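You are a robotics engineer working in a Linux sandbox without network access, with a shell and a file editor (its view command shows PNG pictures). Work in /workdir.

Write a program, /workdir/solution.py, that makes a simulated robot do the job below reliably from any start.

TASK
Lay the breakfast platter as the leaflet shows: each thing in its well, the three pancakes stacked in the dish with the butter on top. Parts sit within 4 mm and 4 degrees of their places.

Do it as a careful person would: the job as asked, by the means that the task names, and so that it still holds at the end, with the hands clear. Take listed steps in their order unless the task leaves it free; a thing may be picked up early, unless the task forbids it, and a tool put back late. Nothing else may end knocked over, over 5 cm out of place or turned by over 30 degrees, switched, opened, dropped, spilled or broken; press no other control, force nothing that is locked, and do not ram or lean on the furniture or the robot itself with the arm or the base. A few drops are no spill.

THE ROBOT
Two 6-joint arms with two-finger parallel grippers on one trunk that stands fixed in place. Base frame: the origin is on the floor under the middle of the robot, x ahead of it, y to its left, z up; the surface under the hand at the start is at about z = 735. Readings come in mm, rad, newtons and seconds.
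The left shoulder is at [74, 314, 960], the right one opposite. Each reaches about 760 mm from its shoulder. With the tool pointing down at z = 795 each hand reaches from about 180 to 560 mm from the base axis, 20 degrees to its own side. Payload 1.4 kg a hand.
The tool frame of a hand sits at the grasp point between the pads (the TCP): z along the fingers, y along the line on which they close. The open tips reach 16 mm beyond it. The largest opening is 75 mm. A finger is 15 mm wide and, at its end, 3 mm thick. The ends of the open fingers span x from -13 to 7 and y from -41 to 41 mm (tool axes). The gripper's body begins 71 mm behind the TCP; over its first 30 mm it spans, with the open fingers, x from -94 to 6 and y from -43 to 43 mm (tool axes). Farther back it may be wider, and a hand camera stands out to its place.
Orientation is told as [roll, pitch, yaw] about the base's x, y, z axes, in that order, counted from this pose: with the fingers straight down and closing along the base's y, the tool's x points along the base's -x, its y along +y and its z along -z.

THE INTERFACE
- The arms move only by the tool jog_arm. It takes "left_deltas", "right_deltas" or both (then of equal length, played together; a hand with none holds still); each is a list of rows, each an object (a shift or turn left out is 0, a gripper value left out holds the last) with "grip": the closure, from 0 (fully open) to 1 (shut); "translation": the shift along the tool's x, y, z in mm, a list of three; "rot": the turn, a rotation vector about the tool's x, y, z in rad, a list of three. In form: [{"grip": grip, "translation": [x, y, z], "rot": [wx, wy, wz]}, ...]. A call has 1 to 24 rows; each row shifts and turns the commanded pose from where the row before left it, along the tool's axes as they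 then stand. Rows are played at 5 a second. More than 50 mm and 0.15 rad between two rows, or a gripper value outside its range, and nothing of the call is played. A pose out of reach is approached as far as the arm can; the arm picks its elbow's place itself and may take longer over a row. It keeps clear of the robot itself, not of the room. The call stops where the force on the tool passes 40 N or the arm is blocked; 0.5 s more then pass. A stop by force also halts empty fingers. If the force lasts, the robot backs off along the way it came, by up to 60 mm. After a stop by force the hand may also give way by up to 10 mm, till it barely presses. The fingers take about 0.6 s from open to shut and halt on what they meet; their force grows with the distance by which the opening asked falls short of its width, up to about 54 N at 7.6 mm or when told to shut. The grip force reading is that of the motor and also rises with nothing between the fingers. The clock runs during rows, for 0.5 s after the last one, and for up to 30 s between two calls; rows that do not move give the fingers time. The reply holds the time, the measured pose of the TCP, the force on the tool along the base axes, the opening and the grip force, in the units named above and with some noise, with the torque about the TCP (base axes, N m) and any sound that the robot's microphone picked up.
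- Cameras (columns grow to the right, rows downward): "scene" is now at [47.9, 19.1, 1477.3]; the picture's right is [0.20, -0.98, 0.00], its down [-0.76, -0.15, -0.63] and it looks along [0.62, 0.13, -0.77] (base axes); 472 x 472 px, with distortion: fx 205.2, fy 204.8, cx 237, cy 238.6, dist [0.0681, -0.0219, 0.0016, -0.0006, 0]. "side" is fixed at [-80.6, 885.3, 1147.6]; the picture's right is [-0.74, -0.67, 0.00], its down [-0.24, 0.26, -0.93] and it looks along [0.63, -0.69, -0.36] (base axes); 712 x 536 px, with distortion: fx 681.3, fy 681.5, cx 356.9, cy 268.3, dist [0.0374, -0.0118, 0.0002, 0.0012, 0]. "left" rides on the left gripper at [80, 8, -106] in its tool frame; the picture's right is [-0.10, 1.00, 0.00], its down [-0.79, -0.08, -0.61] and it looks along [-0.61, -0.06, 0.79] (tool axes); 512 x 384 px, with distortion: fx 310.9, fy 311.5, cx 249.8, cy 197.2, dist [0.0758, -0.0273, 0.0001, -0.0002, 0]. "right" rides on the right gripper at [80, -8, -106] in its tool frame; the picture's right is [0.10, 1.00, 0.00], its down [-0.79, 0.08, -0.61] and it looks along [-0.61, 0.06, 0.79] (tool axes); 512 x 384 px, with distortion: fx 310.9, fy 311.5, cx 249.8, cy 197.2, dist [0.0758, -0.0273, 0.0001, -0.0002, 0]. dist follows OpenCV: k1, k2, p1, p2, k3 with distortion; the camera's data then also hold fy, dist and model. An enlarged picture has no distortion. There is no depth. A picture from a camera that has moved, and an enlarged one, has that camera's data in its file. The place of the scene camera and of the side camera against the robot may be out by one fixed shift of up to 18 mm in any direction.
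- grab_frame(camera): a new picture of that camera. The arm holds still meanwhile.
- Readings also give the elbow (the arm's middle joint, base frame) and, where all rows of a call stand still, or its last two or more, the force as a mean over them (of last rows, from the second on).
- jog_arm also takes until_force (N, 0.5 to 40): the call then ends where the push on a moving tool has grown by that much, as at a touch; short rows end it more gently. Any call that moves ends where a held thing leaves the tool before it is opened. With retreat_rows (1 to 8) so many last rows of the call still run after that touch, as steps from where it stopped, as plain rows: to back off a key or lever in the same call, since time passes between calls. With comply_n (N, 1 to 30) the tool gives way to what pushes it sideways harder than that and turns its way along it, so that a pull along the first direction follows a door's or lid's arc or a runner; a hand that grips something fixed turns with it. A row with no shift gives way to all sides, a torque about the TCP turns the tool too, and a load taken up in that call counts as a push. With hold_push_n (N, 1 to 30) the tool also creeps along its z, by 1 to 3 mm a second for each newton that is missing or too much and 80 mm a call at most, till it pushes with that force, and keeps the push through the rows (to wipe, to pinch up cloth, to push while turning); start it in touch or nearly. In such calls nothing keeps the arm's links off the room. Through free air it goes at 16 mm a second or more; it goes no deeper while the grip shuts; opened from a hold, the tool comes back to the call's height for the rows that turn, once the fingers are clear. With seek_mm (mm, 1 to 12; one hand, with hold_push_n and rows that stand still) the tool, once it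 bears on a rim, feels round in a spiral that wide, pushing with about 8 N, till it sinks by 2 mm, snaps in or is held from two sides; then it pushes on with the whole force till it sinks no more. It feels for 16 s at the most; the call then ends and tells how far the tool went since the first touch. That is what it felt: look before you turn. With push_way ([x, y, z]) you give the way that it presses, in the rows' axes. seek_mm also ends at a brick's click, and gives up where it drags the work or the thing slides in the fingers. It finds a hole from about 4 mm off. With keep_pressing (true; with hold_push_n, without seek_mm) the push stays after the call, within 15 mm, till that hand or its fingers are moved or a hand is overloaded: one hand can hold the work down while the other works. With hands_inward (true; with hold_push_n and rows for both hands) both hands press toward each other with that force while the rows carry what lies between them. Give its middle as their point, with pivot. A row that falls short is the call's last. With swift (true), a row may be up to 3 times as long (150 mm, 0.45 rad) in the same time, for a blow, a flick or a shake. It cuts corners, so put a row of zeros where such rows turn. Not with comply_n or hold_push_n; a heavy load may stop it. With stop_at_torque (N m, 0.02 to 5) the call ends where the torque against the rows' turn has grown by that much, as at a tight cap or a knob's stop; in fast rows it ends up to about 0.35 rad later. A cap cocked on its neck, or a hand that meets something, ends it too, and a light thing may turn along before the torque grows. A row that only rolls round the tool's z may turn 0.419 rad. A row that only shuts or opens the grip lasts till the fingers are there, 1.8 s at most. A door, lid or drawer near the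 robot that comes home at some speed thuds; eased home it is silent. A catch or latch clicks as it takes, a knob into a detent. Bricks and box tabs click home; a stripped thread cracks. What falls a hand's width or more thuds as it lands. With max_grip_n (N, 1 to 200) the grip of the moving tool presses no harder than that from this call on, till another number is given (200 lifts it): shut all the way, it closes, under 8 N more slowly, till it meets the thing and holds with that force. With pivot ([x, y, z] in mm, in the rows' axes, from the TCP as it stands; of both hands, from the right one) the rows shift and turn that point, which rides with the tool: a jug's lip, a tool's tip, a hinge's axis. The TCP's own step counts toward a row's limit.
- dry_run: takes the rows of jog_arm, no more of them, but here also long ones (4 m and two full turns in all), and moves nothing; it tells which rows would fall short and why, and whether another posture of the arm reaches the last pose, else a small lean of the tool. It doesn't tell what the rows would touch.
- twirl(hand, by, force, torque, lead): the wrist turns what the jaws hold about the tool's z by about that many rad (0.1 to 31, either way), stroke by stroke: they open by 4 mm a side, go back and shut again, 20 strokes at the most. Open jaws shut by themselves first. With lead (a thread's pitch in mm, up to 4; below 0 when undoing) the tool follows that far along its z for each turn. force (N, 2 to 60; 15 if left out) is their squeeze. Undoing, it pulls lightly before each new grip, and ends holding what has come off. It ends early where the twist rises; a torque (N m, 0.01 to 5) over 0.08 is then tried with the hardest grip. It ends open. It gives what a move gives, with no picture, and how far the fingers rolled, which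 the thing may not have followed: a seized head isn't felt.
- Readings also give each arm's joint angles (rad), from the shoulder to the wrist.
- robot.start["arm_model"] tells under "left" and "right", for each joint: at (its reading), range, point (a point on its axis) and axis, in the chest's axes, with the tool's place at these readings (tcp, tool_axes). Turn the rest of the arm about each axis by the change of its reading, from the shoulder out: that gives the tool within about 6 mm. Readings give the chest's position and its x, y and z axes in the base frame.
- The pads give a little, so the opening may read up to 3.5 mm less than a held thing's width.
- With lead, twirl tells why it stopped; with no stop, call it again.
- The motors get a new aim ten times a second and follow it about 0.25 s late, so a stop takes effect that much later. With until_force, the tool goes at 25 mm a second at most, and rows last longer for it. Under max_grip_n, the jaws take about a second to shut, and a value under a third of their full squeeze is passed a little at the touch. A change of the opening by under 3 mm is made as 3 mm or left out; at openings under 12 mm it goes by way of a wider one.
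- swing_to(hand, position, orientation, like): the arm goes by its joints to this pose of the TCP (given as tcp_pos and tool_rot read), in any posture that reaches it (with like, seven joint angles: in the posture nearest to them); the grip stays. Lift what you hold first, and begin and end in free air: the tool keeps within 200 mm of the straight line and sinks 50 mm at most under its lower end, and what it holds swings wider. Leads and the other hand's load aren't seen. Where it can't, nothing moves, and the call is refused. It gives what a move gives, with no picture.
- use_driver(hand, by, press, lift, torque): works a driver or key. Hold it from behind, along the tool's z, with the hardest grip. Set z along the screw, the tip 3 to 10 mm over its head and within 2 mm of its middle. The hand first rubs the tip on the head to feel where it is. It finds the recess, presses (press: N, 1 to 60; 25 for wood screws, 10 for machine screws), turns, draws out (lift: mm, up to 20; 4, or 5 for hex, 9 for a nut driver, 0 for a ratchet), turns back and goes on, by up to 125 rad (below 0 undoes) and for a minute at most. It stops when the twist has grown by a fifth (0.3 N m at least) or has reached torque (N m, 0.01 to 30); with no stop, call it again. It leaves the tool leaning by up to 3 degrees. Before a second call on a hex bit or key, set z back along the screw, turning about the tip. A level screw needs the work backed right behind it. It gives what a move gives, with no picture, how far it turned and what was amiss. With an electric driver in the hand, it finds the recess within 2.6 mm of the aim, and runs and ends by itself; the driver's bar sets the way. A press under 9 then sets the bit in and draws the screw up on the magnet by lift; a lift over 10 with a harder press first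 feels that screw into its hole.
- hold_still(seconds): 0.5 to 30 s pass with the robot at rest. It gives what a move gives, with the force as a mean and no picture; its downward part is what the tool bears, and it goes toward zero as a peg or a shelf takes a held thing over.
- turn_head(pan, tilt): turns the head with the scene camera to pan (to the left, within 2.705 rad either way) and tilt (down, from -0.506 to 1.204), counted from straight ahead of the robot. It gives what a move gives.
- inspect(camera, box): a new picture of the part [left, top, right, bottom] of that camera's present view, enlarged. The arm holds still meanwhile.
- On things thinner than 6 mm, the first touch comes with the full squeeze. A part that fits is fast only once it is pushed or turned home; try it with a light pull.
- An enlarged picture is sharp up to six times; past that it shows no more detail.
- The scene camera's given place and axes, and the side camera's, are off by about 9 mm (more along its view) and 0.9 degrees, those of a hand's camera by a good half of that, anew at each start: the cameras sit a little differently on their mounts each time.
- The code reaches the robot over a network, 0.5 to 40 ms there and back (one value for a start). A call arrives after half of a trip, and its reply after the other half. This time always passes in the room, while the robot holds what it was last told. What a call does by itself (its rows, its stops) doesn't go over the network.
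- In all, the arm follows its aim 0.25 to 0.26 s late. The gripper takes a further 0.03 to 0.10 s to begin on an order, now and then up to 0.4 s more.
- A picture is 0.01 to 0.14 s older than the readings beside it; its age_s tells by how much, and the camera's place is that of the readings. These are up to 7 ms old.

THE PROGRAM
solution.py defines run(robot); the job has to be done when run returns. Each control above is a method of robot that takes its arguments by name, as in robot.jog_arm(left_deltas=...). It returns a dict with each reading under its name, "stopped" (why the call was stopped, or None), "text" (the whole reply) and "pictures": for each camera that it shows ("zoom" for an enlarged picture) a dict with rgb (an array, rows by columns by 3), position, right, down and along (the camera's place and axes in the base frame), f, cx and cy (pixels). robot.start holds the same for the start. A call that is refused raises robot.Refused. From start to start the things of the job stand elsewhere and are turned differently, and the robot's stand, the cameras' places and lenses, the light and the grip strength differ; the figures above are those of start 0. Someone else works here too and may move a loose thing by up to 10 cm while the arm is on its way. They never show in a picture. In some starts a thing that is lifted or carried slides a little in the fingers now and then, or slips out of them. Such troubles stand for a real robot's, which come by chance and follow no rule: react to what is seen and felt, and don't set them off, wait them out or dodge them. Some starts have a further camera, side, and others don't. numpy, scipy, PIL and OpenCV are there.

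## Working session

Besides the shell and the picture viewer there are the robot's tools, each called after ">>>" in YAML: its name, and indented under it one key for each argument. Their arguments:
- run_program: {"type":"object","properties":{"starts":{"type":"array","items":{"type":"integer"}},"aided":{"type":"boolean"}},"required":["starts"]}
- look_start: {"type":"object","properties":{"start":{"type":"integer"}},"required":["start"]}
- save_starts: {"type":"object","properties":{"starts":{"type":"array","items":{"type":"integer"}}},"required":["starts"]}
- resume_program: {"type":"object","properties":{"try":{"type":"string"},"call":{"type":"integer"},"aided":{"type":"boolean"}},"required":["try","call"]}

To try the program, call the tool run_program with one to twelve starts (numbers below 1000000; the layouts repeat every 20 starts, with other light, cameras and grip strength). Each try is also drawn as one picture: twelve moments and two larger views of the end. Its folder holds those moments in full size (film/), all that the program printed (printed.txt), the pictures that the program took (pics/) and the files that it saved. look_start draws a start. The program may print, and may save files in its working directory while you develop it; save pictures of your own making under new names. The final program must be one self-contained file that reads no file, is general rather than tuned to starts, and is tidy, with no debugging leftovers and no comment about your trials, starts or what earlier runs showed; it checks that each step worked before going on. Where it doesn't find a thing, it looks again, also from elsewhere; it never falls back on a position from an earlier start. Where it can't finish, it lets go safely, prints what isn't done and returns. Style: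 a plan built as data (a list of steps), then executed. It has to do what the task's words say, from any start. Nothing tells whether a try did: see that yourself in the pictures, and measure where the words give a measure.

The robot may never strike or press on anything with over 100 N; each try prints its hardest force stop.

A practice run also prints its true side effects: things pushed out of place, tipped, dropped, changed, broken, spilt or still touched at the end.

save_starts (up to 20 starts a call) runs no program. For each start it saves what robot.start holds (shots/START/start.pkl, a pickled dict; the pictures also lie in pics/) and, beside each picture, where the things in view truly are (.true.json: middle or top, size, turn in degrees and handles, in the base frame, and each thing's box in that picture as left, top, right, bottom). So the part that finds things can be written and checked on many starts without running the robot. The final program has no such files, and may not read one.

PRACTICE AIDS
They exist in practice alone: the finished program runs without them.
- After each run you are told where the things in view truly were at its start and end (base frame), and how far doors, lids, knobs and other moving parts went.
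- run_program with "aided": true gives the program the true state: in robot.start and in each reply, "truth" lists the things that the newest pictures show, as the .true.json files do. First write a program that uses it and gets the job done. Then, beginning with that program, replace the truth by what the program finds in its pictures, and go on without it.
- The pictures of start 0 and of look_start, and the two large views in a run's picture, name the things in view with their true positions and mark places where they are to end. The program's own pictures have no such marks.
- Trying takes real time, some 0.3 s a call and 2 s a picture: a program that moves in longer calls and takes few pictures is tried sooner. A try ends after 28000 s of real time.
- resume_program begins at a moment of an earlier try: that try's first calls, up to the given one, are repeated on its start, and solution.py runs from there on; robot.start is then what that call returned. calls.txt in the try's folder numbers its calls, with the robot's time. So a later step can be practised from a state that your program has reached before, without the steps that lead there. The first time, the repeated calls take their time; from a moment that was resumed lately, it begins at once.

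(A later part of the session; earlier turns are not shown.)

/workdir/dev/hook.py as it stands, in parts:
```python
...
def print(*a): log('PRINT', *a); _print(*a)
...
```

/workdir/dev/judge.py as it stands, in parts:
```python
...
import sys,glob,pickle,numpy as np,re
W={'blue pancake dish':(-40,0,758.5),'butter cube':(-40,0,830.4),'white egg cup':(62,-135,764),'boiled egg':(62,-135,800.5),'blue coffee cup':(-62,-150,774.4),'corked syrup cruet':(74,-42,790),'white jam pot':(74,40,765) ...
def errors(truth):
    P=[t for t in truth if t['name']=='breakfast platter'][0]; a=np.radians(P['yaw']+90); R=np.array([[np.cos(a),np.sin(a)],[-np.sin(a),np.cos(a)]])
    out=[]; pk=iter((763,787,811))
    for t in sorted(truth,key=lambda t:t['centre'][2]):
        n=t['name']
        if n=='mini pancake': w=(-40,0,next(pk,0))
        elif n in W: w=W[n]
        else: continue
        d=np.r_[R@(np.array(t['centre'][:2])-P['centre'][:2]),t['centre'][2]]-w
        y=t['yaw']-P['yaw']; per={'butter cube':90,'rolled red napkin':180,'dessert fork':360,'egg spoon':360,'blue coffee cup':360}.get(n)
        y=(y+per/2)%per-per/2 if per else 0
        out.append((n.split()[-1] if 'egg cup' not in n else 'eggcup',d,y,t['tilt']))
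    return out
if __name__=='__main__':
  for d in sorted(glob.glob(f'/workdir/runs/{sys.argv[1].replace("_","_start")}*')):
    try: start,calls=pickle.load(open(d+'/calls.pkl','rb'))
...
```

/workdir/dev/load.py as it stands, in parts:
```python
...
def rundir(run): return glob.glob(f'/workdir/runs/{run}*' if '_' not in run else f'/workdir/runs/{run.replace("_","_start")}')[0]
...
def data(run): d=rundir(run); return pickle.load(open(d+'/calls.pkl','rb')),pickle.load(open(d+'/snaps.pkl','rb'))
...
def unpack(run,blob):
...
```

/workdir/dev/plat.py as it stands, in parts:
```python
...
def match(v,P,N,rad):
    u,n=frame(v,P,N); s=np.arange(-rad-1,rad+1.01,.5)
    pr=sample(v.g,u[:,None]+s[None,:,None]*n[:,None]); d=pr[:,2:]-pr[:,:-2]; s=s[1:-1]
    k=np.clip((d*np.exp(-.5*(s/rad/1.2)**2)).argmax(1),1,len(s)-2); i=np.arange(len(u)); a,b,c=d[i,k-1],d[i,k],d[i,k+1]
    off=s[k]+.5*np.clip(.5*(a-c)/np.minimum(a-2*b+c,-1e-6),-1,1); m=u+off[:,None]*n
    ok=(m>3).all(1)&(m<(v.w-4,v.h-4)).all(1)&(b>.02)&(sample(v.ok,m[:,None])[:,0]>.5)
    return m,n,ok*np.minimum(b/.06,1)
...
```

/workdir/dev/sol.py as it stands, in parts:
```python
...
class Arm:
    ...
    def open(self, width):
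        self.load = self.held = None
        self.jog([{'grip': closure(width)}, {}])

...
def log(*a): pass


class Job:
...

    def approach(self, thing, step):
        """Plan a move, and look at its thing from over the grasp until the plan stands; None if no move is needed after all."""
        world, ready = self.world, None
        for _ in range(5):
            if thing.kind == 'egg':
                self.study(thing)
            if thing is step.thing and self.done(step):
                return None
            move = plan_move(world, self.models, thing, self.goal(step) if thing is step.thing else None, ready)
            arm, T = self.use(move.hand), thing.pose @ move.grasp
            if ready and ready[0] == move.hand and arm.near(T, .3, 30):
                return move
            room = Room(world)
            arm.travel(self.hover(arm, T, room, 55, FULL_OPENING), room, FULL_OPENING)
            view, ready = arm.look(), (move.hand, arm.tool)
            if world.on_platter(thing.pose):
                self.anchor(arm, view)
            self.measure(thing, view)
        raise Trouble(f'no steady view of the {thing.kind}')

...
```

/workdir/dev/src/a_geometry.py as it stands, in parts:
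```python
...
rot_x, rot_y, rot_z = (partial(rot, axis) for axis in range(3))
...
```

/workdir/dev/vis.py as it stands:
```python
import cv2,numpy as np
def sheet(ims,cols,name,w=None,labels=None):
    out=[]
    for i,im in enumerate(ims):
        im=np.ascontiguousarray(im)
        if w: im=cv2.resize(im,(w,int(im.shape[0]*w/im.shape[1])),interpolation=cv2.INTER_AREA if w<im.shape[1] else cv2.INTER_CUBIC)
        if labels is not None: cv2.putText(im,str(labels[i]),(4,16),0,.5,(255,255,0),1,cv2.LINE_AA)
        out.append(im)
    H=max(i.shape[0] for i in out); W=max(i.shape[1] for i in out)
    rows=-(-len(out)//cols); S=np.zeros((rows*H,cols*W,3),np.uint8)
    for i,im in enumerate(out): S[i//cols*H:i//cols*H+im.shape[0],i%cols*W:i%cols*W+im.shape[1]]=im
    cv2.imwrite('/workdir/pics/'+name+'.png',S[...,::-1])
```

```bash
cd /workdir/dev; cat src/c_parts.py src/h_hand.py; for r in 1 18 2 3; do echo == $r; grep -E "PRINT|pick |error|end" ../runs/019_start$r/log.txt | cut -c1-130 | sed -n '1,200p' | awk '/error/{e=$0; next} {print} ' | sed 's/ open .*miss/ miss/' | head -0; done
```

```text
PROFILES = {
    'dish': [(0, 0, 'blue'), (54, 0, 'blue'), (54, 4.2, 'blue'), (64, 7.8, 'blue'), (66.1, 26, 'blue'), (64.8, 27, 'blue'), (62.5, 26, 'blue'), (60.6, 9.9, 'blue'), (53, 6, 'blue'), (0, 6, '')],
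    'pancake': [(0, 0, 'crust'), (25.1, 0, 'crumb'), (27.6, 2.8, 'crumb'), (28.2, 7, 'crumb'), (28, 17, 'crumb'), (26.9, 21.5, 'crumb'), (25.6, 24, 'crust'), (0, 24, '')],
    'egg cup': [(0, 0, 'white'), (20, 0, 'white'), (20, 4.4, 'white'), (10.6, 10, 'white'), (10, 15.6, 'white'), (17.1, 25, 'white'), (21.1, 36.8, 'white'), (20, 38, 'white'), (17.8, 38, 'white'), (14, 26.5, 'white'), (0, 22, '')],
    'egg': [(21 * np.sin(a) * (1 + .21 * np.cos(a) - .03 * np.cos(a) ** 3), 27.1 * (1 - np.cos(a)), 'shell') for a in np.linspace(0, np.pi, 19)],
    'cup': [(0, 0, 'blue'), (23.8, 0, 'blue'), (24, 4, 'blue'), (27.8, 9.9, 'blue'), (29.5, 57.8, 'blue'), (28.4, 58.8, 'blue'), (26.9, 57.8, 'blue'), (25, 9, 'blue'), (0, 9, '')],
    'cruet': [(0, 0, 'amber'), (20, 0, 'amber'), (20.9, 1, 'amber'), (20.8, 43.7, 'amber'), (17.9, 53, 'amber'), (13.7, 57.7, 'amber'), (8.7, 62.1, 'amber'), (8.8, 75.8, 'amber'), (9.9, 78, 'amber'), (7.1, 78, 'cork'), (8.6, 90, 'cork'), (0, 90, '')],
    'pot': [(0, 0, 'white'), (22, 0, 'white'), (23, 1.4, 'white'), (22.9, 39.9, 'white'), (19.4, 39.7, 'white'), (19.5, 29.8, 'jam'), (0, 29.8, '')],
    'lid': [(0, 0, 'white'), (17.7, 0, 'white'), (18, 6, 'white'), (24, 6, 'white'), (24.1, 8.8, 'white'), (5.4, 13.5, 'red'), (6.9, 19.6, 'red'), (7.4, 24.3, 'red'), (4.2, 27, 'red'), (0, 27, '')],
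    'napkin': [(0, 0, 'red'), (15.45, 0, 'red'), (15.45, 55.4, 'band'), (16.3, 55.7, 'band'), (16.3, 74.3, 'band'), (15.45, 74.6, 'red'), (15.45, 130, 'red'), (0, 130, '')],
    'ring': [(0, 0, 'green'), (15, 0, 'green'), (18, 14, 'green'), (15.5, 14, 'green'), (13, 3, 'green'), (0, 3, '')],
}
CREASES = {'dish': (4, 6, 7), 'pancake': (1, 6), 'egg cup': (8, 9), 'cup': (4, 6), 'pot': (3, 4, 5), 'napkin': (3, 4), 'cruet': (9,), 'ring': (3,)}
EXTRA = {'cup': [tube([(29, 48.7), (38, 48.8), (44.1, 46.1), (45.9, 39.1), (45, 29.2), (41.7, 23.9), (35.9, 22), (28, 19.9)], 2.9, 'blue')]}
def make(name, profile=None):
    return Shape(lathe(profile or PROFILES[name]), *EXTRA.get(name, ()), creases=CREASES.get(name, ()))
SHAPES = {name: make(name) for name in PROFILES}
SHAPES['bare cup'] = Shape(lathe(PROFILES['cup']), creases=CREASES['cup'])
SHAPES['butter'] = Shape(bar(-11.1, 11.1, 22.2, 0, 15.2, 'butter', 1.5))
HANDLE = bar(-75.5, 8, 19.2, 0, 15.8, 'handle', 3.3), bar(8, 32, 4.9, 6.4, 9.4, 'steel')
SHAPES['fork'] = Shape(*HANDLE, bar(32, 44.2, 19, 6.4, 9.4, 'steel'), *[bar(44.2, 76, 2, 6.4, 9.4, 'steel', y=y) for y in (-8.2, -2.7, 2.7, 8.2)])
SHAPES['spoon'] = Shape(*HANDLE, ellipsoid((53.1, 0, 9), (23.1, 14.1, 4.8), 'steel'))

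# Lightness, pinkness and yellowness against those of the platter's wood, and how much each varies.
COLOURS = {
    'wood': ((-.05, 0, -.01), (.3, .035, .08)), 'green': ((.19, -.16, -.35), (.35, .035, .05)),
    'amber': ((-.45, .01, .26), (.3, .08, .2)), 'band': ((.2, .01, -.35), (.25, .04, .05)),
    'blue': ((-.25, -.04, -.7), (.6, .06, .12)), 'butter': ((.28, -.15, -.09), (.3, .045, .1)),
    'cork': ((.14, -.045, -.1), (.3, .035, .07)), 'crumb': ((.1, -.08, -.13), (.28, .05, .1)),
    'crust': ((-.09, .07, .155), (.2, .05, .09)), 'handle': ((-.47, .09, -.22), (.25, .04, .07)),
    'jam': ((-.85, .6, -.11), (.35, .22, .13)), 'red': ((-.32, .41, -.13), (.28, .14, .13)),
    'shell': ((0, .015, .015), (.28, .03, .08)), 'steel': ((.2, .02, -.455), (.45, .035, .07)),
    'white': ((.28, .02, -.45), (.3, .035, .06)),
}


def tilts(*rings):
    """Rotations that lean the z axis; each ring is (degrees, number of directions)."""
    return [turn(deg * DEG * np.array([np.cos(a), np.sin(a), 0])) for deg, n in rings for a in around(n)]


def spun(rotations, n, period=2 * np.pi):
    return [rot_z(a) @ R for a in np.arange(n) * period / n for R in rotations]


STANDING, TOPPLED = tilts((0, 1), (20, 6)), tilts((45, 8), (70, 12), (95, 14), (120, 10), (155, 6), (180, 1))
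FLAT = [np.eye(3)]
ROLLED = [rot_x(a) for a in around(4)[1:]]
# Turns about a thing's own axes that change its outline little, and the faces that it can rest on.
LOOKALIKES = {'egg': tilts((40, 6), (80, 8), (130, 6), (180, 1)), 'butter': tilts((18, 6))}
BOXES = ('butter', 'fork', 'spoon')
# For each kind: the colour that it is sought by, its likely attitudes, and the less likely ones.
LOOKS = {
    'dish': ('blue', STANDING, tilts((180, 1), (40, 8))),
    'cup': ('blue', spun(FLAT, 18), spun([R @ rot_z(a) for R in (rot_x(.35), rot_x(np.pi / 2)) for a in around(6)], 10)),
    'napkin': ('red', spun([rot_y(np.pi / 2)], 24, np.pi), spun([rot_y(1.35)], 36) + FLAT),
    'pot': ('jam', STANDING, TOPPLED),
    'lid': ('red', STANDING, TOPPLED),
    'egg cup': ('white', STANDING, TOPPLED),
    'pancake': ('crust', STANDING, tilts((45, 8), (90, 12))),
    'butter': ('butter', spun(FLAT, 6, np.pi / 2), [T @ R for T in tilts((25, 6)) for R in spun(FLAT, 4, np.pi / 2)] + spun([rot_x(np.pi / 2)], 8, np.pi)),
    'spoon': ('handle', spun(FLAT, 48), spun(ROLLED[:1], 48)),
    'fork': ('handle', spun(FLAT, 48), spun(ROLLED[:1], 48)),
    'cruet': ('amber', STANDING + tilts((90, 24)), tilts((45, 10), (75, 18))),
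    'egg': ('shell', tilts((0, 1), (45, 5), (95, 8)), tilts((135, 5), (180, 1))),
}



# ---------------------------------------------------------------- the hand's shape and its grasps

FULL_OPENING = 75.
# Sections through a finger, in tool axes: z, front edge x, back edge x, thickness.
FINGER = np.array([(16, 7, -6, 3), (6, 7.5, -14, 4.5), (-5, 8, -23, 6), (-15, 8.5, -32, 8), (-25, 9, -42, 12),
                   (-33, 9.5, -54, 15.5), (-41, 10, -68, 19), (-47, 10.5, -93, 22), (-62, 11, -94, 23)])
FINGER_POINTS = np.array([(x, y, z) for z, front, back, thick in FINGER
                          for x in np.linspace(back, front, int((front - back) / (7 + thick / 2)) + 2)
                          for y in ((0, thick) if z > 10 or x in (back, front) else (thick,))])
BODY_POINTS = np.array([(x, y, -66) for x in np.linspace(-96, 8, 6) for y in np.linspace(-43, 43, 5)]
                       + [(x, y, z) for x in (-100, 6) for y in (-43, -14, 14, 43) for z in (-82, -102)]
                       + [(x, 0, -111) for x in (20, 40, 60)]
                       + [(x, y, z) for x, z in ((71, -113), (88, -99), (103, -117)) for y in (-20, 0, 20)], float)
OUTERMOST = np.vstack([BODY_POINTS[[0, 4, 25, 29]], BODY_POINTS[30:46], BODY_POINTS[-9:], [(0, 0, 0)]])
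MOTOR_RADIUS = 42.


def finger_points(T, opening):
    """Points on the fingers, for any array of tool poses and openings."""
    half = np.asarray(opening)[..., None, None] / 2 * T[..., None, :3, 1]
    return np.concatenate([apply(T, FINGER_POINTS) + half, apply(T, FINGER_POINTS * (1, -1, 1)) - half], -2)


def motor_centres(hand, q, T):
    """The middles of the three wrist motors, for any array of joint angles and their tool poses."""
    azimuth, pitch = -SIDES[hand] * q[..., 0], q[..., 1:4].sum(-1, keepdims=True) - np.pi / 2
    radial = np.stack([np.cos(azimuth), np.sin(azimuth), 0 * azimuth], -1)
    wrist = T[..., :3, 3] - T[..., :3, :3] @ WRIST_TO_TCP
    return np.stack([wrist, wrist + 72 * (radial * np.sin(pitch) + UP * np.cos(pitch)),
                     wrist - 74 * (radial * np.cos(pitch) - UP * np.sin(pitch))], -2)


def trunk_gap(hand, q):
    """How far a hand at these joint readings stays from where the robot halts it for its own trunk's sake."""
    T = forward(hand, q)
    points, motors = apply(T, OUTERMOST), motor_centres(hand, q, T)

    def from_slab(p):
        return np.linalg.norm(np.maximum(np.abs(p - (27, 0, 835)) - (128, 440, 30), 0), axis=-1).min(-1)

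    def from_column(p):
        d = np.abs(p - shoulder(hand) + 30 * UP)
        return np.linalg.norm(np.maximum(d - 65 * UP, 0), axis=-1).min(-1)
    return np.minimum.reduce([from_slab(points) - 16, from_slab(motors) - 62, from_column(points) - 66, from_column(motors) - 130])


def hand_triangles(opening):
    """What hides things from the hand's own camera, slightly enlarged."""
    def skin(sections):
        rings = np.array([[(x0, y0, z), (x1, y0, z), (x1, y1, z), (x0, y1, z)] for z, x0, x1, y0, y1 in sections])
        a, b = rings[:-1], rings[1:]
        a2, b2 = np.roll(a, 1, 1), np.roll(b, 1, 1)
        return np.stack([a, a2, b, a2, b2, b], 2).reshape(-1, 3, 3)
    finger = skin([(z + 2, back - 1, front + 1, opening / 2 - 1 - z / 40, opening / 2 + thick + 2)
                   for z, front, back, thick in FINGER[[0, 3, 7, 8]]])
    faces = np.vstack([finger, finger * (1, -1, 1), skin([(z, -94, 10, -66, 66) for z in (-59, -100)])])
    return np.vstack([faces, faces[:, ::-1]])


@dataclass
class Spot:
    """Where the pads meet a thing that stands as it is meant to; heights count from its bottom."""
    width: float
    height: float
    tips: float = 0.            # the least height of the fingertips
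    x: float = 0.
    y: float = 0.
    yaw: float = 0.             # degrees
    lean: float = 0.            # degrees
    depth: float = 8.           # how far the tips reach past the spot
    cost: float = 0.
    pitches: range = range(-140, 141, 7)    # degrees about the line on which the fingers close


class Grasps:
    """The tool's poses in a thing's frame: [variant that the thing's symmetry makes equal, type of grasp]."""

    def __init__(self, kind, force, symmetry, spots, frame=np.eye(3)):
        bottom = (SHAPES[kind].vertices @ frame)[:, 2].min()
        poses, rows = [], []
        for spot in spots:
            for pitch in spot.pitches:
                R = rot_x(spot.lean * DEG) @ rot_z(spot.yaw * DEG) @ rot_y(pitch * DEG) @ DOWN
                drop = max(-R[2] @ (x, 0, spot.depth) for x in FINGER[0, 1:3])
                at = np.array([spot.x, spot.y, bottom + max(spot.height, spot.tips + drop)])
                poses.append(pose(frame) @ pose(R, at - (FINGER[0, 0] - spot.depth) * R[:, 2]))
                rows.append((spot.width, spot.cost))
        self.poses = np.array([pose(rot_z(a)) for a in around(symmetry)])[:, None] @ np.array(poses)
        self.force, (self.width, self.cost) = force, np.array(rows).T


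STEEP = range(-48, 49, 4)
HANDLE_SPOTS = [Spot(19.2, tips + 3.5, tips, x, yaw=yaw, cost=cost + shallow, pitches=STEEP) for yaw in (0, 180)
                for x, cost in ((3.5, .5), (-10, .1), (-25, 0), (-45, .5), (-67, 1)) for tips, shallow in ((4.5, 0), (7, 1))]
GRASPS = {kind: Grasps(kind, *rest) for kind, rest in {      # force, symmetry, spots
    'dish': (200, 36, [Spot(3.6, 20, 12.5, y=63.6, yaw=yaw, lean=-6, pitches=STEEP[::2]) for yaw in (0, 180)]),
    'pancake': (3, 36, [Spot(56, 13, 4), Spot(56, 17, 8, cost=.7)]),
    'butter': (3, 4, [Spot(22.2, 8, 3, pitches=STEEP), Spot(22.2, 12, 7, cost=1, pitches=STEEP),
                      Spot(22.2, 7.6, -20, depth=6, cost=2)]),
    'egg cup': (30, 36, [Spot(42, 35, depth=11)]),
    'egg': (10, 36, [Spot(42.6, 24), Spot(42.6, 24, depth=4, cost=1.5)]
            + [Spot(54, 27, lean=lean, cost=2, pitches=range(1)) for lean in (-90, 90)]),
    'cruet': (30, 36, [Spot(41.6, 32), Spot(41.6, 42, cost=.5)]),
    'pot': (30, 36, [Spot(46, 20, 9), Spot(46, 30, cost=.5)]),
    'lid': (30, 36, [Spot(14.6, 22, 14)]),
    'cup': (30, 1, [Spot(58, 38, yaw=side + yaw, cost=abs(yaw) / 60) for side in (0, 180) for yaw in range(-30, 31, 10)]),
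    'napkin': (12, 1, [Spot(32, 16, 8.5, x, yaw=yaw, cost=abs(x) / 45, pitches=STEEP) for yaw in (0, 180) for x in (0, -28, 28)],
               rot_y(-np.pi / 2)),
    'fork': (30, 1, HANDLE_SPOTS),
    'spoon': (30, 1, HANDLE_SPOTS),
}.items()}
== 1
== 18
== 2
== 3
```

```bash
cd /workdir/dev; cat > brief.py <<'E'
"""python brief.py 019_2 : one line per move"""
import sys,re,glob
for d in sorted(glob.glob(f'/workdir/runs/{sys.argv[1].replace("_","_start")}' + ('' if '_' in sys.argv[1] else '*'))):
    print('==',d.split('/')[-1]); cur=''
    for l in open(d+'/log.txt'):
        l=l.rstrip(); m=re.match(r'\[(\d+)\] (.*)',l)
        if not m: print(l); continue
        i,t=m.groups()
        if t.startswith('pick'):
            if cur: print(cur)
            w=re.match(r'pick (.*) (left|right) (\S+) (True|False) tilt (\S+) open (\S+) miss (\[.*\]) opening (\S+)',t)
            cur='%s %s %s c%.1f %s t%.0f'%(i,w[1],w[2][0],float(w[3]),'' if w[4]=='True' else 'via',float(w[5]))
        elif t.startswith('down'): cur+=' d%s'%re.findall(r'-?\d+\.\d*',t)[2]
        elif t.startswith('error'):
            v=[float(x) for x in re.findall(r'-?\d+\.\d*',t)]; cur+=' E(%.1f %.1f %.1f|%.1f)'%tuple(v[:4]) if max(map(abs,v[:3]))<20 else ' E-'
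        elif t.startswith(('PRINT','missing','end')): cur+='\n   '+i+' '+t[:110]
    print(cur)
E
python brief.py 019_18; python brief.py 019_2; python brief.py 019_3
```

```text
== 019_start18
80 dish l c0.3  t6 d-0.6 E(-0.6 -1.1 0.2|0.4)
109 pancake l c-1.1  t0 d-0.9 E(0.2 -2.7 0.2|0.0)
143 pancake l c-1.1  t1 d-0.2 E(-2.1 -0.1 0.0|0.0)
167 pancake l c-0.9  t10 d-1.1 E(-0.2 -1.3 0.0|0.0)
194 butter l c-0.8  t5 d0.4 E(-0.7 -0.9 0.2|0.6)
220 egg cup r c0.9  t35 d-0.2 E(1.4 0.6 0.1|0.5)
243 cruet r c-1.1  t0 d-4.7 d0.2 E(0.1 -1.1 0.0|0.2)
286 pot r c-0.4  t9 d-1.5 E(-0.2 -0.8 0.0|0.2)
332 egg r c0.3  t21 d-1.4 E(1.5 0.9 0.3|2.0)
366 lid r c-0.0  t28 d-0.7 E(0.2 -0.8 1.7|3.3) E(0.1 -0.9 0.1|0.2)
403 cup r c-0.8  t14 d-0.6 E(-1.5 1.2 0.1|10.4) E(-1.5 1.0 0.2|2.1)
436 napkin r c0.9  t19
   449 PRINT napkin: the napkin does not get over its place d-1.3 E-
476 napkin r c3.2  t43 d-1.6 E(-3.0 -0.2 3.4|1.1) E(1.8 0.6 0.3|0.2)
507 spoon r c8.9  t8 d0.1 E(1.3 -1.5 0.0|0.3)
529 fork r c0.5  t12 d-2.2 E(5.7 -0.2 -0.0|0.5)
561 fork l c1.3  t0 d1.8 E(-2.8 -0.7 -0.0|0.9)
   582 PRINT The platter is laid.
   582 end real 1189
== 019_start2
75 dish l c0.3  t8 d-0.7 E(1.2 0.5 0.2|0.1)
101 pancake l c-1.1  t1 d-0.4 E(0.5 1.5 0.1|0.0)
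130 pancake l c-1.1  t0 d-0.8 E(0.1 0.1 0.2|0.0)
152 pancake l c-0.9  t2 d1.1 E(-1.0 0.9 1.9|4.7)
174 pancake l c-1.0  t4 d-0.8 E(-1.0 -0.4 1.9|4.0)
208 pancake l c-0.6  t4 d0.7 E(-0.2 -0.2 -0.0|0.0)
241 butter l c-1.1  t0 d0.5 E(-0.4 1.2 0.2|0.0)
273 egg cup l c0.1  t28 d-8.3 d-5.6 d-1. E(-0.1 0.9 0.0|0.3)
321 cruet r c-0.3  t21 d0.3 E(0.0 -0.8 -0.1|0.2)
348 pot r c1.4  t31 d-5.8 d-6. d-4.7 d-6.3 d-2.1 E(1.0 0.9 -0.1|0.4)
426 egg l c9.8 via t16 d-3.4 E(-0.8 -3.8 -0.6|70.9)
467 egg r c1.1  t42 d-1.9 E(0.3 0.7 0.3|1.4)
497 lid r c0.6  t35 d-0.4 E(0.2 0.4 -0.1|0.4)
525 cup r c-1.1  t7 d-0.8 E(-0.5 1.4 0.2|0.3)
557 napkin l c2.5  t20 d-0.7 E(-1.3 -0.6 0.0|0.2)
585 spoon r c6.7 via t0 d-2.4 E-
612 spoon l c3.7  t20
   615 PRINT spoon: the spoon cannot be put there the way it is held d-1.5 E-
642 spoon l c6.2  t20
   647 PRINT spoon: the spoon cannot be put there the way it is held d-0.2 E-
674 spoon l c6.8 via t4 d-3.5 E-
693 spoon l c3.7  t21
   699 PRINT spoon: the spoon cannot be put there the way it is held
   700 PRINT spoon: the spoon cannot be put there the way it is held E-
723 spoon l c6.7 via t0 d-0.5 E-
748 spoon l c3.7  t20
   753 PRINT spoon: the spoon cannot be put there the way it is held d-0.9 E-
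783 fork r c3.3 via t4 d-0.3 E-
816 fork l c0.2  t16 d0.5 E(-1.9 -0.5 -0.0|1.0)
853 spoon l c6.2  t20
   856 PRINT spoon: the spoon cannot be put there the way it is held d-1.5 E-
883 spoon l c6.7 via t0 d-0.7 E-
901 spoon l c3.7  t20 d-0.8 E(-1.2 0.2 -0.0|0.7)
   922 PRINT The platter is laid.
   922 end real 1860
== 019_start3
75 dish l c0.1  t6 d-0.7 E(-0.6 0.9 0.1|0.1)
98 pancake l c-1.0  t1 d-0.6 E(0.1 1.3 -0.1|0.0)
124 pancake l c-1.1  t0 d-0.6 E(-1.6 -0.1 0.2|0.0)
158 pancake l c-1.1  t1 d-0.9 E(-0.1 -0.7 -0.2|0.0)
186 butter l c0.7  t6 d-0.6 E(-1.0 -2.3 0.2|0.0)
211 egg cup l c1.4  t35 d-5.7 d-0.7 E(1.1 0.1 0.0|0.5)
251 cruet r c0.3  t28 d-0.6 E(-0.3 -0.6 -0.2|0.1)
285 pot r c3.2  t35
   299 PRINT pot: the pot does not get over its place d-0.6 E-
324 pot r c2.8 via t14 d-0.2 E-
360 pot l c-0.5  t20 d-0.3 E(-0.9 1.1 -0.2|0.3)
394 egg l c12.2 via t7
   395 PRINT egg: the left arm stopped: stopped in row 6 (left hand): the held thing left the tool; the commanded pos
427 egg l c12.7 via t17 d-0.8 E-
456 egg l c5.3 via t20 d0.2 E(0.2 -4.0 -0.3|47.6)
490 egg r c0.0  t26 d-1. E(0.1 0.4 -0.0|3.0)
528 lid r c2.1  t43 d-6.2 d-6. d-3.9 d-0.8 E(-0.9 0.3 -0.1|0.2)
585 cup r c-0.6  t7 d-5.6 d-0.8 E(-1.5 -0.5 0.1|24.4) E(-1.4 -0.3 0.0|0.1)
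631 napkin l c2.0  t36 d-0.9 E(2.6 0.7 0.1|0.2)
   657 PRINT spoon: the fingers did not get down around the spoon
671 spoon r c6.8 via t24 d-0.3 E-
699 spoon r c3.0  t36
   701 PRINT spoon: the right arm stopped: stopped in row 12 (right hand): the held thing left the tool; the commande
730 spoon r c3.0  t32 d1.1 E(5.5 -0.5 -0.0|1.2)
758 spoon l c6.5  t40 d0.1 E(-0.5 0.8 0.0|0.5)
792 fork r c3.4  t36 d-1.4 E(-5.1 -1.3 -0.0|1.6)
820 fork l c-0.0  t2 d-1.3 E(0.9 -0.7 -0.0|1.7)
   850 missing egg cup p[527.2  39.8 853.9] z[-0.36  0.12  0.93] g0.29 m0.29 s1.00
   872 missing egg p[ 773.4 -171.2  755.3] z[-0.57 -0.73 -0.38] g0.13 m0.13 s1.00
   872 PRINT egg cup: the egg is not where it was
   874 PRINT egg cup: no way to move the egg cup
   911 PRINT egg cup: no way to move the egg
   930 PRINT Not in its place: egg cup, egg
   930 end real 1993
```

```bash
cd /workdir/dev; cat > cmp.py <<'E'
"""python cmp.py 019 [limit] : measured poses against truth, in the platter's frame"""
from load import *
import re,collections
NAMES={'dish':'blue pancake dish','pancake':'mini pancake','butter':'butter cube','egg cup':'white egg cup','egg':'boiled egg','cup':'blue coffee cup','cruet':'corked syrup cruet','pot':'white jam pot','lid':'jam pot lid','napkin':'rolled red napkin','fork':'dessert fork','spoon':'egg spoon'}
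def truth_at(calls,i,name):
    for j in list(range(i-1,-1,-1)):
        ts=[t for t in calls[j][2].get('truth') or [] if t['name']==name]
        if ts: return ts
def local_truth(calls,i,kind):
    P=truth_at(calls,i,'breakfast platter')[0]; R=rot_z(np.radians(P['yaw']+90)); out=[]
    for t in truth_at(calls,i,NAMES[kind]):
        c=np.array(t['centre']); 
        if kind=='cup': c=c-10*np.array([np.cos(np.radians(t['yaw'])),np.sin(np.radians(t['yaw'])),0])
        out.append((R.T@(c-np.r_[P['centre'][:2],0]),t))
    return out
def rows(run):
    (start,calls),snaps=data(run); P=unpack(run,[b for i,n,b in snaps if n=='approach'][0])[0].world.platter
    for l in open(rundir(run)+'/log.txt'):
        m=re.match(r'\[(\d+)\] +(measure|held) (.*?) p\[(.*?)\] z\[(.*?)\] g(\S+) m(\S+)',l)
        if not m: continue
        i=int(m[1]); p=np.array(m[4].split(),float); z=np.array(m[5].split(),float)
        loc=P[:3,:3].T@(p-np.r_[P[:2,3],0]); c,t=min(local_truth(calls,i,m[3]),key=lambda x:np.linalg.norm(x[0]-loc))
        onp=abs(loc[1])<180
        yield i,m[2]+('+' if onp else ''),m[3],loc-c,np.degrees(np.arctan2(np.hypot(*z[:2]),z[2])),t['tilt'],float(m[6]),m[7].count(',')+1
if __name__=='__main__':
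    lim=float(sys.argv[2]) if len(sys.argv)>2 else 3; S=collections.defaultdict(list)
    for d in sorted(glob.glob(f'/workdir/runs/{sys.argv[1].replace("_","_start")}'+('' if '_' in sys.argv[1] else '*'))):
        run=d.split('/')[-1].replace('start','')
        for i,w,k,e,tilt,tt,g,n in rows(run):
            if np.linalg.norm(e)<8: S[k,w].append(e)
            if np.linalg.norm(e)>lim+2*(w[-1]!='+') or (k!='napkin' and abs(tilt-tt)>3.5): print(run,i,w,k,e.round(1),'tilt %.0f/%d g%.2f n%d'%(tilt,tt,g,n))
    for k in sorted({k for k,w in S}): print('%-8s'%k,' | '.join('%s n%d %s sd%s'%(w,len(S[k,w]),np.mean(S[k,w],0).round(1),np.std(S[k,w],0).round(1)) for w in ('held+','measure+') if S[k,w]))
E
python cmp.py 019
```

```text
019_1 84 held+ dish [3.1 2.2 0.2] tilt 3/1 g0.76 n1
019_1 206 held+ pancake [2.6 2.2 1.5] tilt 1/3 g0.88 n1
019_1 208 held+ pancake [2.4 1.8 1.8] tilt 0/2 g0.88 n1
019_1 332 measure pot [-0.6 -0.2  0.5] tilt 5/0 g0.85 n2
019_1 402 measure+ egg [ 3.1 -1.3 -0.7] tilt 57/1 g0.94 n1
019_1 493 measure+ napkin [-3.9 -0.4  4. ] tilt 91/0 g0.88 n1
019_1 581 measure+ fork [ 2.4  1.3 -2.1] tilt 0/15 g0.58 n1
019_1 591 measure+ pot [-11.6  -6.2  61.9] tilt 76/0 g0.21 n1
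019_1 602 measure+ pot [ 5.6  2.3 65.1] tilt 78/0 g0.61 n1
019_1 614 measure+ pot [11.7 -2.  64.7] tilt 83/0 g0.62 n1
019_18 351 measure+ egg [-0.4  0.6 -0.5] tilt 12/2 g0.93 n1
019_18 386 measure+ lid [ 0.5 -0.5  2. ] tilt 4/0 g0.81 n1
019_18 494 measure+ napkin [-3.5 -0.5  3.7] tilt 91/0 g0.93 n1
019_18 549 measure+ fork [ 2.  -2.8 -3.1] tilt 0/17 g0.71 n1
019_18 553 measure+ fork [ 2.4 -3.8 -3.1] tilt 0/17 g0.77 n2
019_2 166 measure+ pancake [-2.   0.9  1.9] tilt 5/0 g0.87 n1
019_2 168 measure+ pancake [-2.2  0.2  1.9] tilt 4/0 g0.87 n2
019_2 194 measure+ pancake [-2.  -0.4  1.9] tilt 4/0 g0.88 n1
019_2 196 measure+ pancake [-1.  -1.   1.5] tilt 4/0 g0.86 n1
019_2 211 held+ pancake [-0.5  0.3  0. ] tilt 1/5 g0.92 n1
019_2 213 held+ pancake [-1.   0.  -0.2] tilt 1/5 g0.90 n1
019_2 337 measure pot [-0.5 -2.2  1.5] tilt 4/0 g0.88 n2
019_2 483 measure+ egg [ 0.4 -2.5 -9.9] tilt 155/1 g0.88 n1
019_2 486 measure+ egg [-0.4  0.1  0.6] tilt 6/1 g0.91 n2
019_2 647 held+ spoon [ 0.2 -0.8  3.2] tilt 2/0 g1.00 n1
019_2 699 held+ spoon [-10.1  -1.1 -33. ] tilt 24/1 g1.00 n1
019_2 753 held+ spoon [ 2.9 -1.3 -9.1] tilt 11/1 g1.00 n1
019_2 756 held spoon [ 3.   2.  -5.6] tilt 3/10 g0.98 n1
019_3 131 held+ pancake [1.5 0.5 1.9] tilt 0/6 g0.93 n1
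019_3 190 held+ butter [-1.  -0.   1.4] tilt 0/4 g0.87 n1
019_3 289 held+ pot [13.1 -0.4  4.1] tilt 3/1 g0.96 n1
019_3 291 held+ pot [11.1 -2.2  0.9] tilt 1/2 g0.93 n1
019_3 510 measure+ egg [ -2.4  -0.5 -12. ] tilt 158/2 g0.90 n1
019_3 716 measure+ egg cup [-27.8  86.2  78.3] tilt 24/0 g0.17 n1
019_3 718 measure fork [-2.  -0.9 -0.6] tilt 0/6 g0.69 n2
019_3 810 measure+ fork [-3.1 -1.3 -0.1] tilt 0/3 g0.67 n1
019_3 866 measure+ egg [ -0.6   5.3 -14.1] tilt 133/1 g0.91 n1
019_3 869 measure egg [ 207.8 -128.2  -44.3] tilt 97/1 g0.62 n1
019_3 890 measure+ egg [-53.2 -36.5 -28.7] tilt 104/1 g0.54 n1
019_3 894 measure+ egg [  7.   -3.9 -18.9] tilt 148/1 g0.60 n1
019_3 898 measure+ egg [ -2.5  13.7 -23.5] tilt 47/1 g0.55 n1
019_3 900 measure+ egg [ -3.5   5.2 -14.6] tilt 156/1 g0.53 n2
019_3 904 measure+ egg [ 15.3  -7.1 -24.1] tilt 49/1 g0.63 n1
019_3 908 measure+ egg [-46.5 -35.1 -23.8] tilt 34/1 g0.54 n1
019_3 911 measure egg [138.5 -67.8 -38.2] tilt 20/1 g0.70 n1
019_3 926 measure+ egg [ 38.   17.9 -24.6] tilt 49/1 g0.53 n1
butter   held+ n8 [ 0.2  0.1 -0.1] sd[0.9 0.3 0.7] | measure+ n10 [ 0.  -0.2  0.6] sd[0.4 0.3 0.1]
cruet    held+ n8 [ 0.2 -0.2 -0.8] sd[0.5 0.4 0.6] | measure+ n4 [ 0.3  0.3 -0.1] sd[0.3 0.2 0.1]
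cup      held+ n8 [-0.2  0.3  0.2] sd[0.4 0.3 0.4] | measure+ n7 [-0.5  0.4  0.5] sd[0.1 0.5 0.1]
dish     held+ n8 [0.2 0.4 0. ] sd[1.1 0.7 0.3] | measure+ n4 [ 0.2 -0.   0.7] sd[0.3 0.3 0.1]
egg      held+ n11 [-0.4  0.1  0.1] sd[0.6 0.4 0.9] | measure+ n30 [ 0.2 -0.2  0.4] sd[0.9 0.7 0.8]
egg cup  held+ n8 [ 0.2 -0.4  0.1] sd[0.3 0.4 0.4] | measure+ n4 [0.  0.  0.1] sd[0.2 0.2 0.1]
fork     held+ n12 [ 0.4  0.2 -0.1] sd[1.4 0.5 1. ] | measure+ n9 [ 0.2 -1.2 -0.9] sd[1.7 1.6 1.4]
lid      held+ n8 [ 0.8  0.2 -0.4] sd[0.6 0.6 0.3] | measure+ n5 [0.7 0.1 0.8] sd[0.3 0.8 0.7]
napkin   held+ n10 [0.4 0.6 1.2] sd[1.  0.4 0.5] | measure+ n6 [-0.7  0.   1.4] sd[2.2 0.4 1.8]
pancake  held+ n32 [0.3 0.4 0.3] sd[1.  0.6 0.8] | measure+ n20 [-0.3 -0.   0.4] sd[0.9 0.5 0.7]
pot      held+ n9 [-0.3 -0.5  0.2] sd[0.6 0.9 0.7] | measure+ n6 [-0.1 -0.3 -0.1] sd[0.2 0.2 0.1]
spoon    held+ n19 [-0.5 -0.3  0.7] sd[0.9 0.7 1.1] | measure+ n12 [0.6 0.3 0. ] sd[1.2 0.6 0.2]
```

```bash
cd /workdir/dev; head -30 src/e_platter.py; cat aims.py; cat src/f_kinematics.py
```

```text
# ---------------------------------------------------------------- the platter

TABLE, BOARD_TOP, PLATTER_TOP, WELL_DEPTH = 735., 743., 750., 5.
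PLATTER_HALF, BOARD_HALF = np.array([115., 180.]), np.array([165., 120.])
ROUND_WELLS = {'dish': (-40, 0, 56), 'pot': (74, 40, 24), 'cruet': (74, -42, 22),
               'egg cup': (62, -135, 21), 'cup': (-62, -140, 25)}                                  # x, y, radius
SLOTS = {'napkin': (-20, 146, 67, 14), 'fork': (-28, 93, 78, 11.5), 'spoon': (-28, -88, 78, 11.5)}  # x, y, half sizes


def rectangle_edges(x, y, a, b, corner, step=7):
    """Points along a rectangle's sides, and the outward normals there."""
    u, v = (np.linspace(corner - half, half - corner, max(3, int(2 * (half - corner) / step))) for half in (a, b))
    rows = [(x + t, y + s * b, 0, s) for t in u for s in (-1, 1)] + [(x + s * a, y + t, s, 0) for t in v for s in (-1, 1)]
    return np.array(rows, float)


def platter_edges():
    """The edges of the platter's top, and the direction of the darker side of each."""
    rows = [rectangle_edges(0, 0, *PLATTER_HALF, 22, 10)]
    rows += [rectangle_edges(*slot, 4) * (1, 1, -1, -1) for slot in SLOTS.values()]
    for x, y, r in ROUND_WELLS.values():
        a = around(int(r * 1.2))
        rows.append(np.c_[x + r * np.cos(a), y + r * np.sin(a), -np.cos(a), -np.sin(a)])
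    rows = np.vstack(rows)
    return np.insert(rows[:, :2], 2, 0, axis=1), np.insert(rows[:, 2:], 2, 0, axis=1)


def rims():
    """The outlines of the wells and slots, as closed lines."""
import sys; sys.path.insert(0,'/workdir/dev')
from load import *
def trace(run):
    """per call: hand, rows, q before, aim before, aim after, q after"""
    st,calls=pickle.load(open(rundir(run)+'/calls.pkl','rb'))
    cmd={h:reading(st,h) for h in SIDES}; q={h:joints_for(h,cmd[h])[0] for h in SIDES}; out={}
    for i,(n,k,r) in enumerate(calls,1):
        if 'refused' in r: continue
        if n=='swing_to':
            h=k['hand']; cmd[h]=pose(Rotation.from_euler('xyz',k['orientation']).as_matrix()@DOWN,k['position']); q[h]=joints_for(h,reading(r,h))[0]
        if n!='jog_arm': continue
        h='left' if 'left_deltas' in k else 'right'; a0=joints_for(h,cmd[h])[0]
        for row in k[h+'_deltas']: cmd[h]=cmd[h]@pose(turn(row.get('rot',(0,0,0))),row.get('translation',(0,0,0)))
        q1=joints_for(h,reading(r,h))[0]
        out[i]=(h,k[h+'_deltas'],q[h],a0,joints_for(h,cmd[h])[0],q1,r); q[h]=q1
    return out
if __name__=='__main__':
    np.set_printoptions(precision=0,formatter={'float':lambda x:'%4.0f'%x})
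    t=trace(sys.argv[1])
    for i in range(int(sys.argv[2]),int(sys.argv[3])+1):
        if i in t:
            h,rows,q0,a0,a1,q1,r=t[i]; print(i,'%2d'%len(rows),'cmdlead',1e3*(a1-q0),'dq',1e3*(q1-q0),'lead',1e3*(a1-q1))

# ---------------------------------------------------------------- the arms' geometry and its errors

SIDES = {'left': 1., 'right': -1.}
JOINT_RANGE = np.array([[-2.583, -1.536, .035, -1.536, .035, -2.059], [3.019, 2.059, 3.054, 1.536, 3.107, 2.059]])
WRIST_TO_TCP = np.array([44, 0, 166.3])
UPPER_ARM, FOREARM = 264., np.hypot(245, 60)


def shoulder(hand):
    return np.array([60., 300 * SIDES[hand], 960])


def chain(hand, q):
    """The tool's pose, a point on each joint's axis, and each axis; for any array of joint angles."""
    s, q = SIDES[hand], np.moveaxis(q, -1, 0)
    R = rot_z(-s * q[0])
    points, axes = [shoulder(hand) + 0 * R[..., 2]], [-s * R[..., 2]]
    for offset, axis, joint in (((20, 0, 0), (0, 1, 0), rot_y(q[1])),
                                ((0, 0, 264), (0, 1, 0), rot_y(q[2] - np.pi / 2)),
                                ((245, 0, 60), (0, 1, 0), rot_y(q[3])),
                                ((74, 0, 0), (0, 0, s), rot_z(s * (q[4] - np.pi / 2))),
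                                ((0, 0, 0), (-s, 0, 0), rot_x(-s * q[5]))):
        points.append(points[-1] + R @ offset)
        axes.append(R @ axis)
        R = R @ joint
    R = R @ rot_y(np.pi / 2)
    return pose(R, points[-1] + R @ WRIST_TO_TCP), np.stack(points, -2), np.stack(axes, -2)


def forward(hand, q):
    return chain(hand, q)[0]


def joints_for(hand, T):
    """Joint angles for any array of tool poses, and the reach that is left in mm."""
    s, R = SIDES[hand], T[..., :3, :3]
    w = T[..., :3, 3] - R @ WRIST_TO_TCP - shoulder(hand)
    azimuth = np.arctan2(w[..., 1], w[..., 0])
    c, n = np.cos(azimuth)[..., None], np.sin(azimuth)[..., None]
    radial, lateral = c * R[..., 0, :] + n * R[..., 1, :], c * R[..., 1, :] - n * R[..., 0, :]
    pitch = np.pi / 2 + wrap(np.arctan2(-R[..., 2, 2], radial[..., 2]) - np.pi / 2)
    u, v = np.hypot(w[..., 0], w[..., 1]) - 20 - 74 * np.cos(pitch), w[..., 2] + 74 * np.sin(pitch)
    d = np.hypot(u, v)
    lift = np.arctan2(u, v) - np.arccos(np.clip((UPPER_ARM ** 2 + d ** 2 - FOREARM ** 2) / (2 * UPPER_ARM * d), -1, 1))
    elbow = np.arccos(np.clip((d ** 2 - UPPER_ARM ** 2 - FOREARM ** 2) / (2 * UPPER_ARM * FOREARM), -1, 1)) + np.arctan2(60, 245)
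    q = np.stack([-s * azimuth, lift, elbow, pitch - lift - elbow + np.pi / 2,
                  s * np.arcsin(np.clip(lateral[..., 2], -1, 1)) + np.pi / 2,
                  -s * np.arctan2(lateral[..., 0], lateral[..., 1])], -1)
    return q, UPPER_ARM + FOREARM - d


def gravity_torque(hand, q):
    """What the arm's own weight asks of each joint, in N m."""
    T, pivots, axes = chain(hand, q)
    links = (pivots[..., 1:4, :] + pivots[..., 2:5, :]) / 2
    centres = np.concatenate([links, apply(T, np.array([(0, 0, 15), (10, 0, 70)]) - WRIST_TO_TCP)], -2)
    weights = 9.81e-3 * np.triu(np.tile([1.4, 1., .45, .4, .6], (6, 1)), -1)
    moments = weights @ centres - weights.sum(1, keepdims=True) * pivots
    return (np.cross(moments, -UP) * axes).sum(-1)


class ArmModel:
    """Where a hand and its camera truly are, given the motors' readings; learnt from pictures of the platter.

    The parameters are, six each: the base's pose, the camera's mounting, and for each joint
    its zero, its give under the motor's torque and its play.
    """
    UNITS = np.array([[1, 1, 1, DEG, DEG, DEG]] * 2 + [[DEG] * 6] * 3)
    EXPECTED = UNITS * [[0, 0, 0, 0, -.7, 0], [0] * 6, [0] * 6, [.08, .043, .024, .33, .4, .36], [.12] * 6]
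    SPREAD = UNITS * [[25, 25, 25, .4, .5, 1.5], [3.5, 3, 6, .45, .45, .45], [.6, .7, .7, 2, 2, 2],
                      [.04, .025, .03, .25, .25, .25], [.07] * 6]
    GAIN = np.array([80., 80, 80, 10, 10, 10])              # a motor's torque for each rad that it aims ahead
    TAKE_UP = np.array([.3, .3, .3, .1, .1, .1])            # the torque that takes up a joint's play

    def __init__(self, hand, mount):
        self.hand, self.told_mount, self.values, self.sightings = hand, mount, self.EXPECTED.copy(), []

    def base(self):
        return twisted(np.eye(4), self.values[0], shoulder(self.hand))

    def mount(self):
        return self.told_mount @ pose(turn(self.values[1, 3:]), self.values[1, :3])

    def bend(self, q, drive=0.):
        zero, give, play = self.values[2:]
        torque = gravity_torque(self.hand, q) - self.GAIN * drive
        return zero + give * torque + play * np.tanh(torque / self.TAKE_UP)

    def tool(self, q, drive):
        """The tool's true pose at joint readings q, with the motors aiming `drive` beyond them."""
        return self.base() @ forward(self.hand, q + self.bend(q, drive))

    def readings_for(self, T, drive=0.):
        """The joint readings at which the tool truly has the pose T."""
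        true = joints_for(self.hand, inverse(self.base()) @ T)[0]
        return true - self.bend(true - self.values[2], drive)

    def learn(self, q, drive, camera, information):
        """Take in one measured pose of the camera, with its information about a twist at the camera."""
        covariance = np.linalg.inv(information) + np.diag([.35] * 3 + [.07 * DEG] * 3) ** 2
        self.sightings.append((q, drive, camera, np.linalg.cholesky(np.linalg.inv(covariance)).T))
        q, drive, seen, weights = (np.array(column) for column in zip(*self.sightings))

        def misses(z):
            self.values = self.EXPECTED + self.SPREAD * z.reshape(5, 6)
            T = self.tool(q, drive) @ self.mount()
            twists = np.c_[(T - seen)[:, :3, 3], turn_of(T[:, :3, :3] @ seen[:, :3, :3].transpose(0, 2, 1))]
            return np.einsum('nij,nj->ni', weights, twists)
        z, trust = ((self.values - self.EXPECTED) / self.SPREAD).ravel(), np.ones((len(q), 1))
        now = misses(z)
        J = np.stack([(misses(z + 1e-3 * e) - now) / 1e-3 for e in np.eye(30)], -1)
        for _ in range(4):
            A = (J * trust[..., None]).reshape(-1, 30)
            z = z - np.linalg.solve(A.T @ A + np.eye(30), A.T @ (now * trust).ravel() + z)
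            now = misses(z)
            trust = 1 / np.sqrt(1 + (now ** 2).sum(1, keepdims=True) / 60)
```

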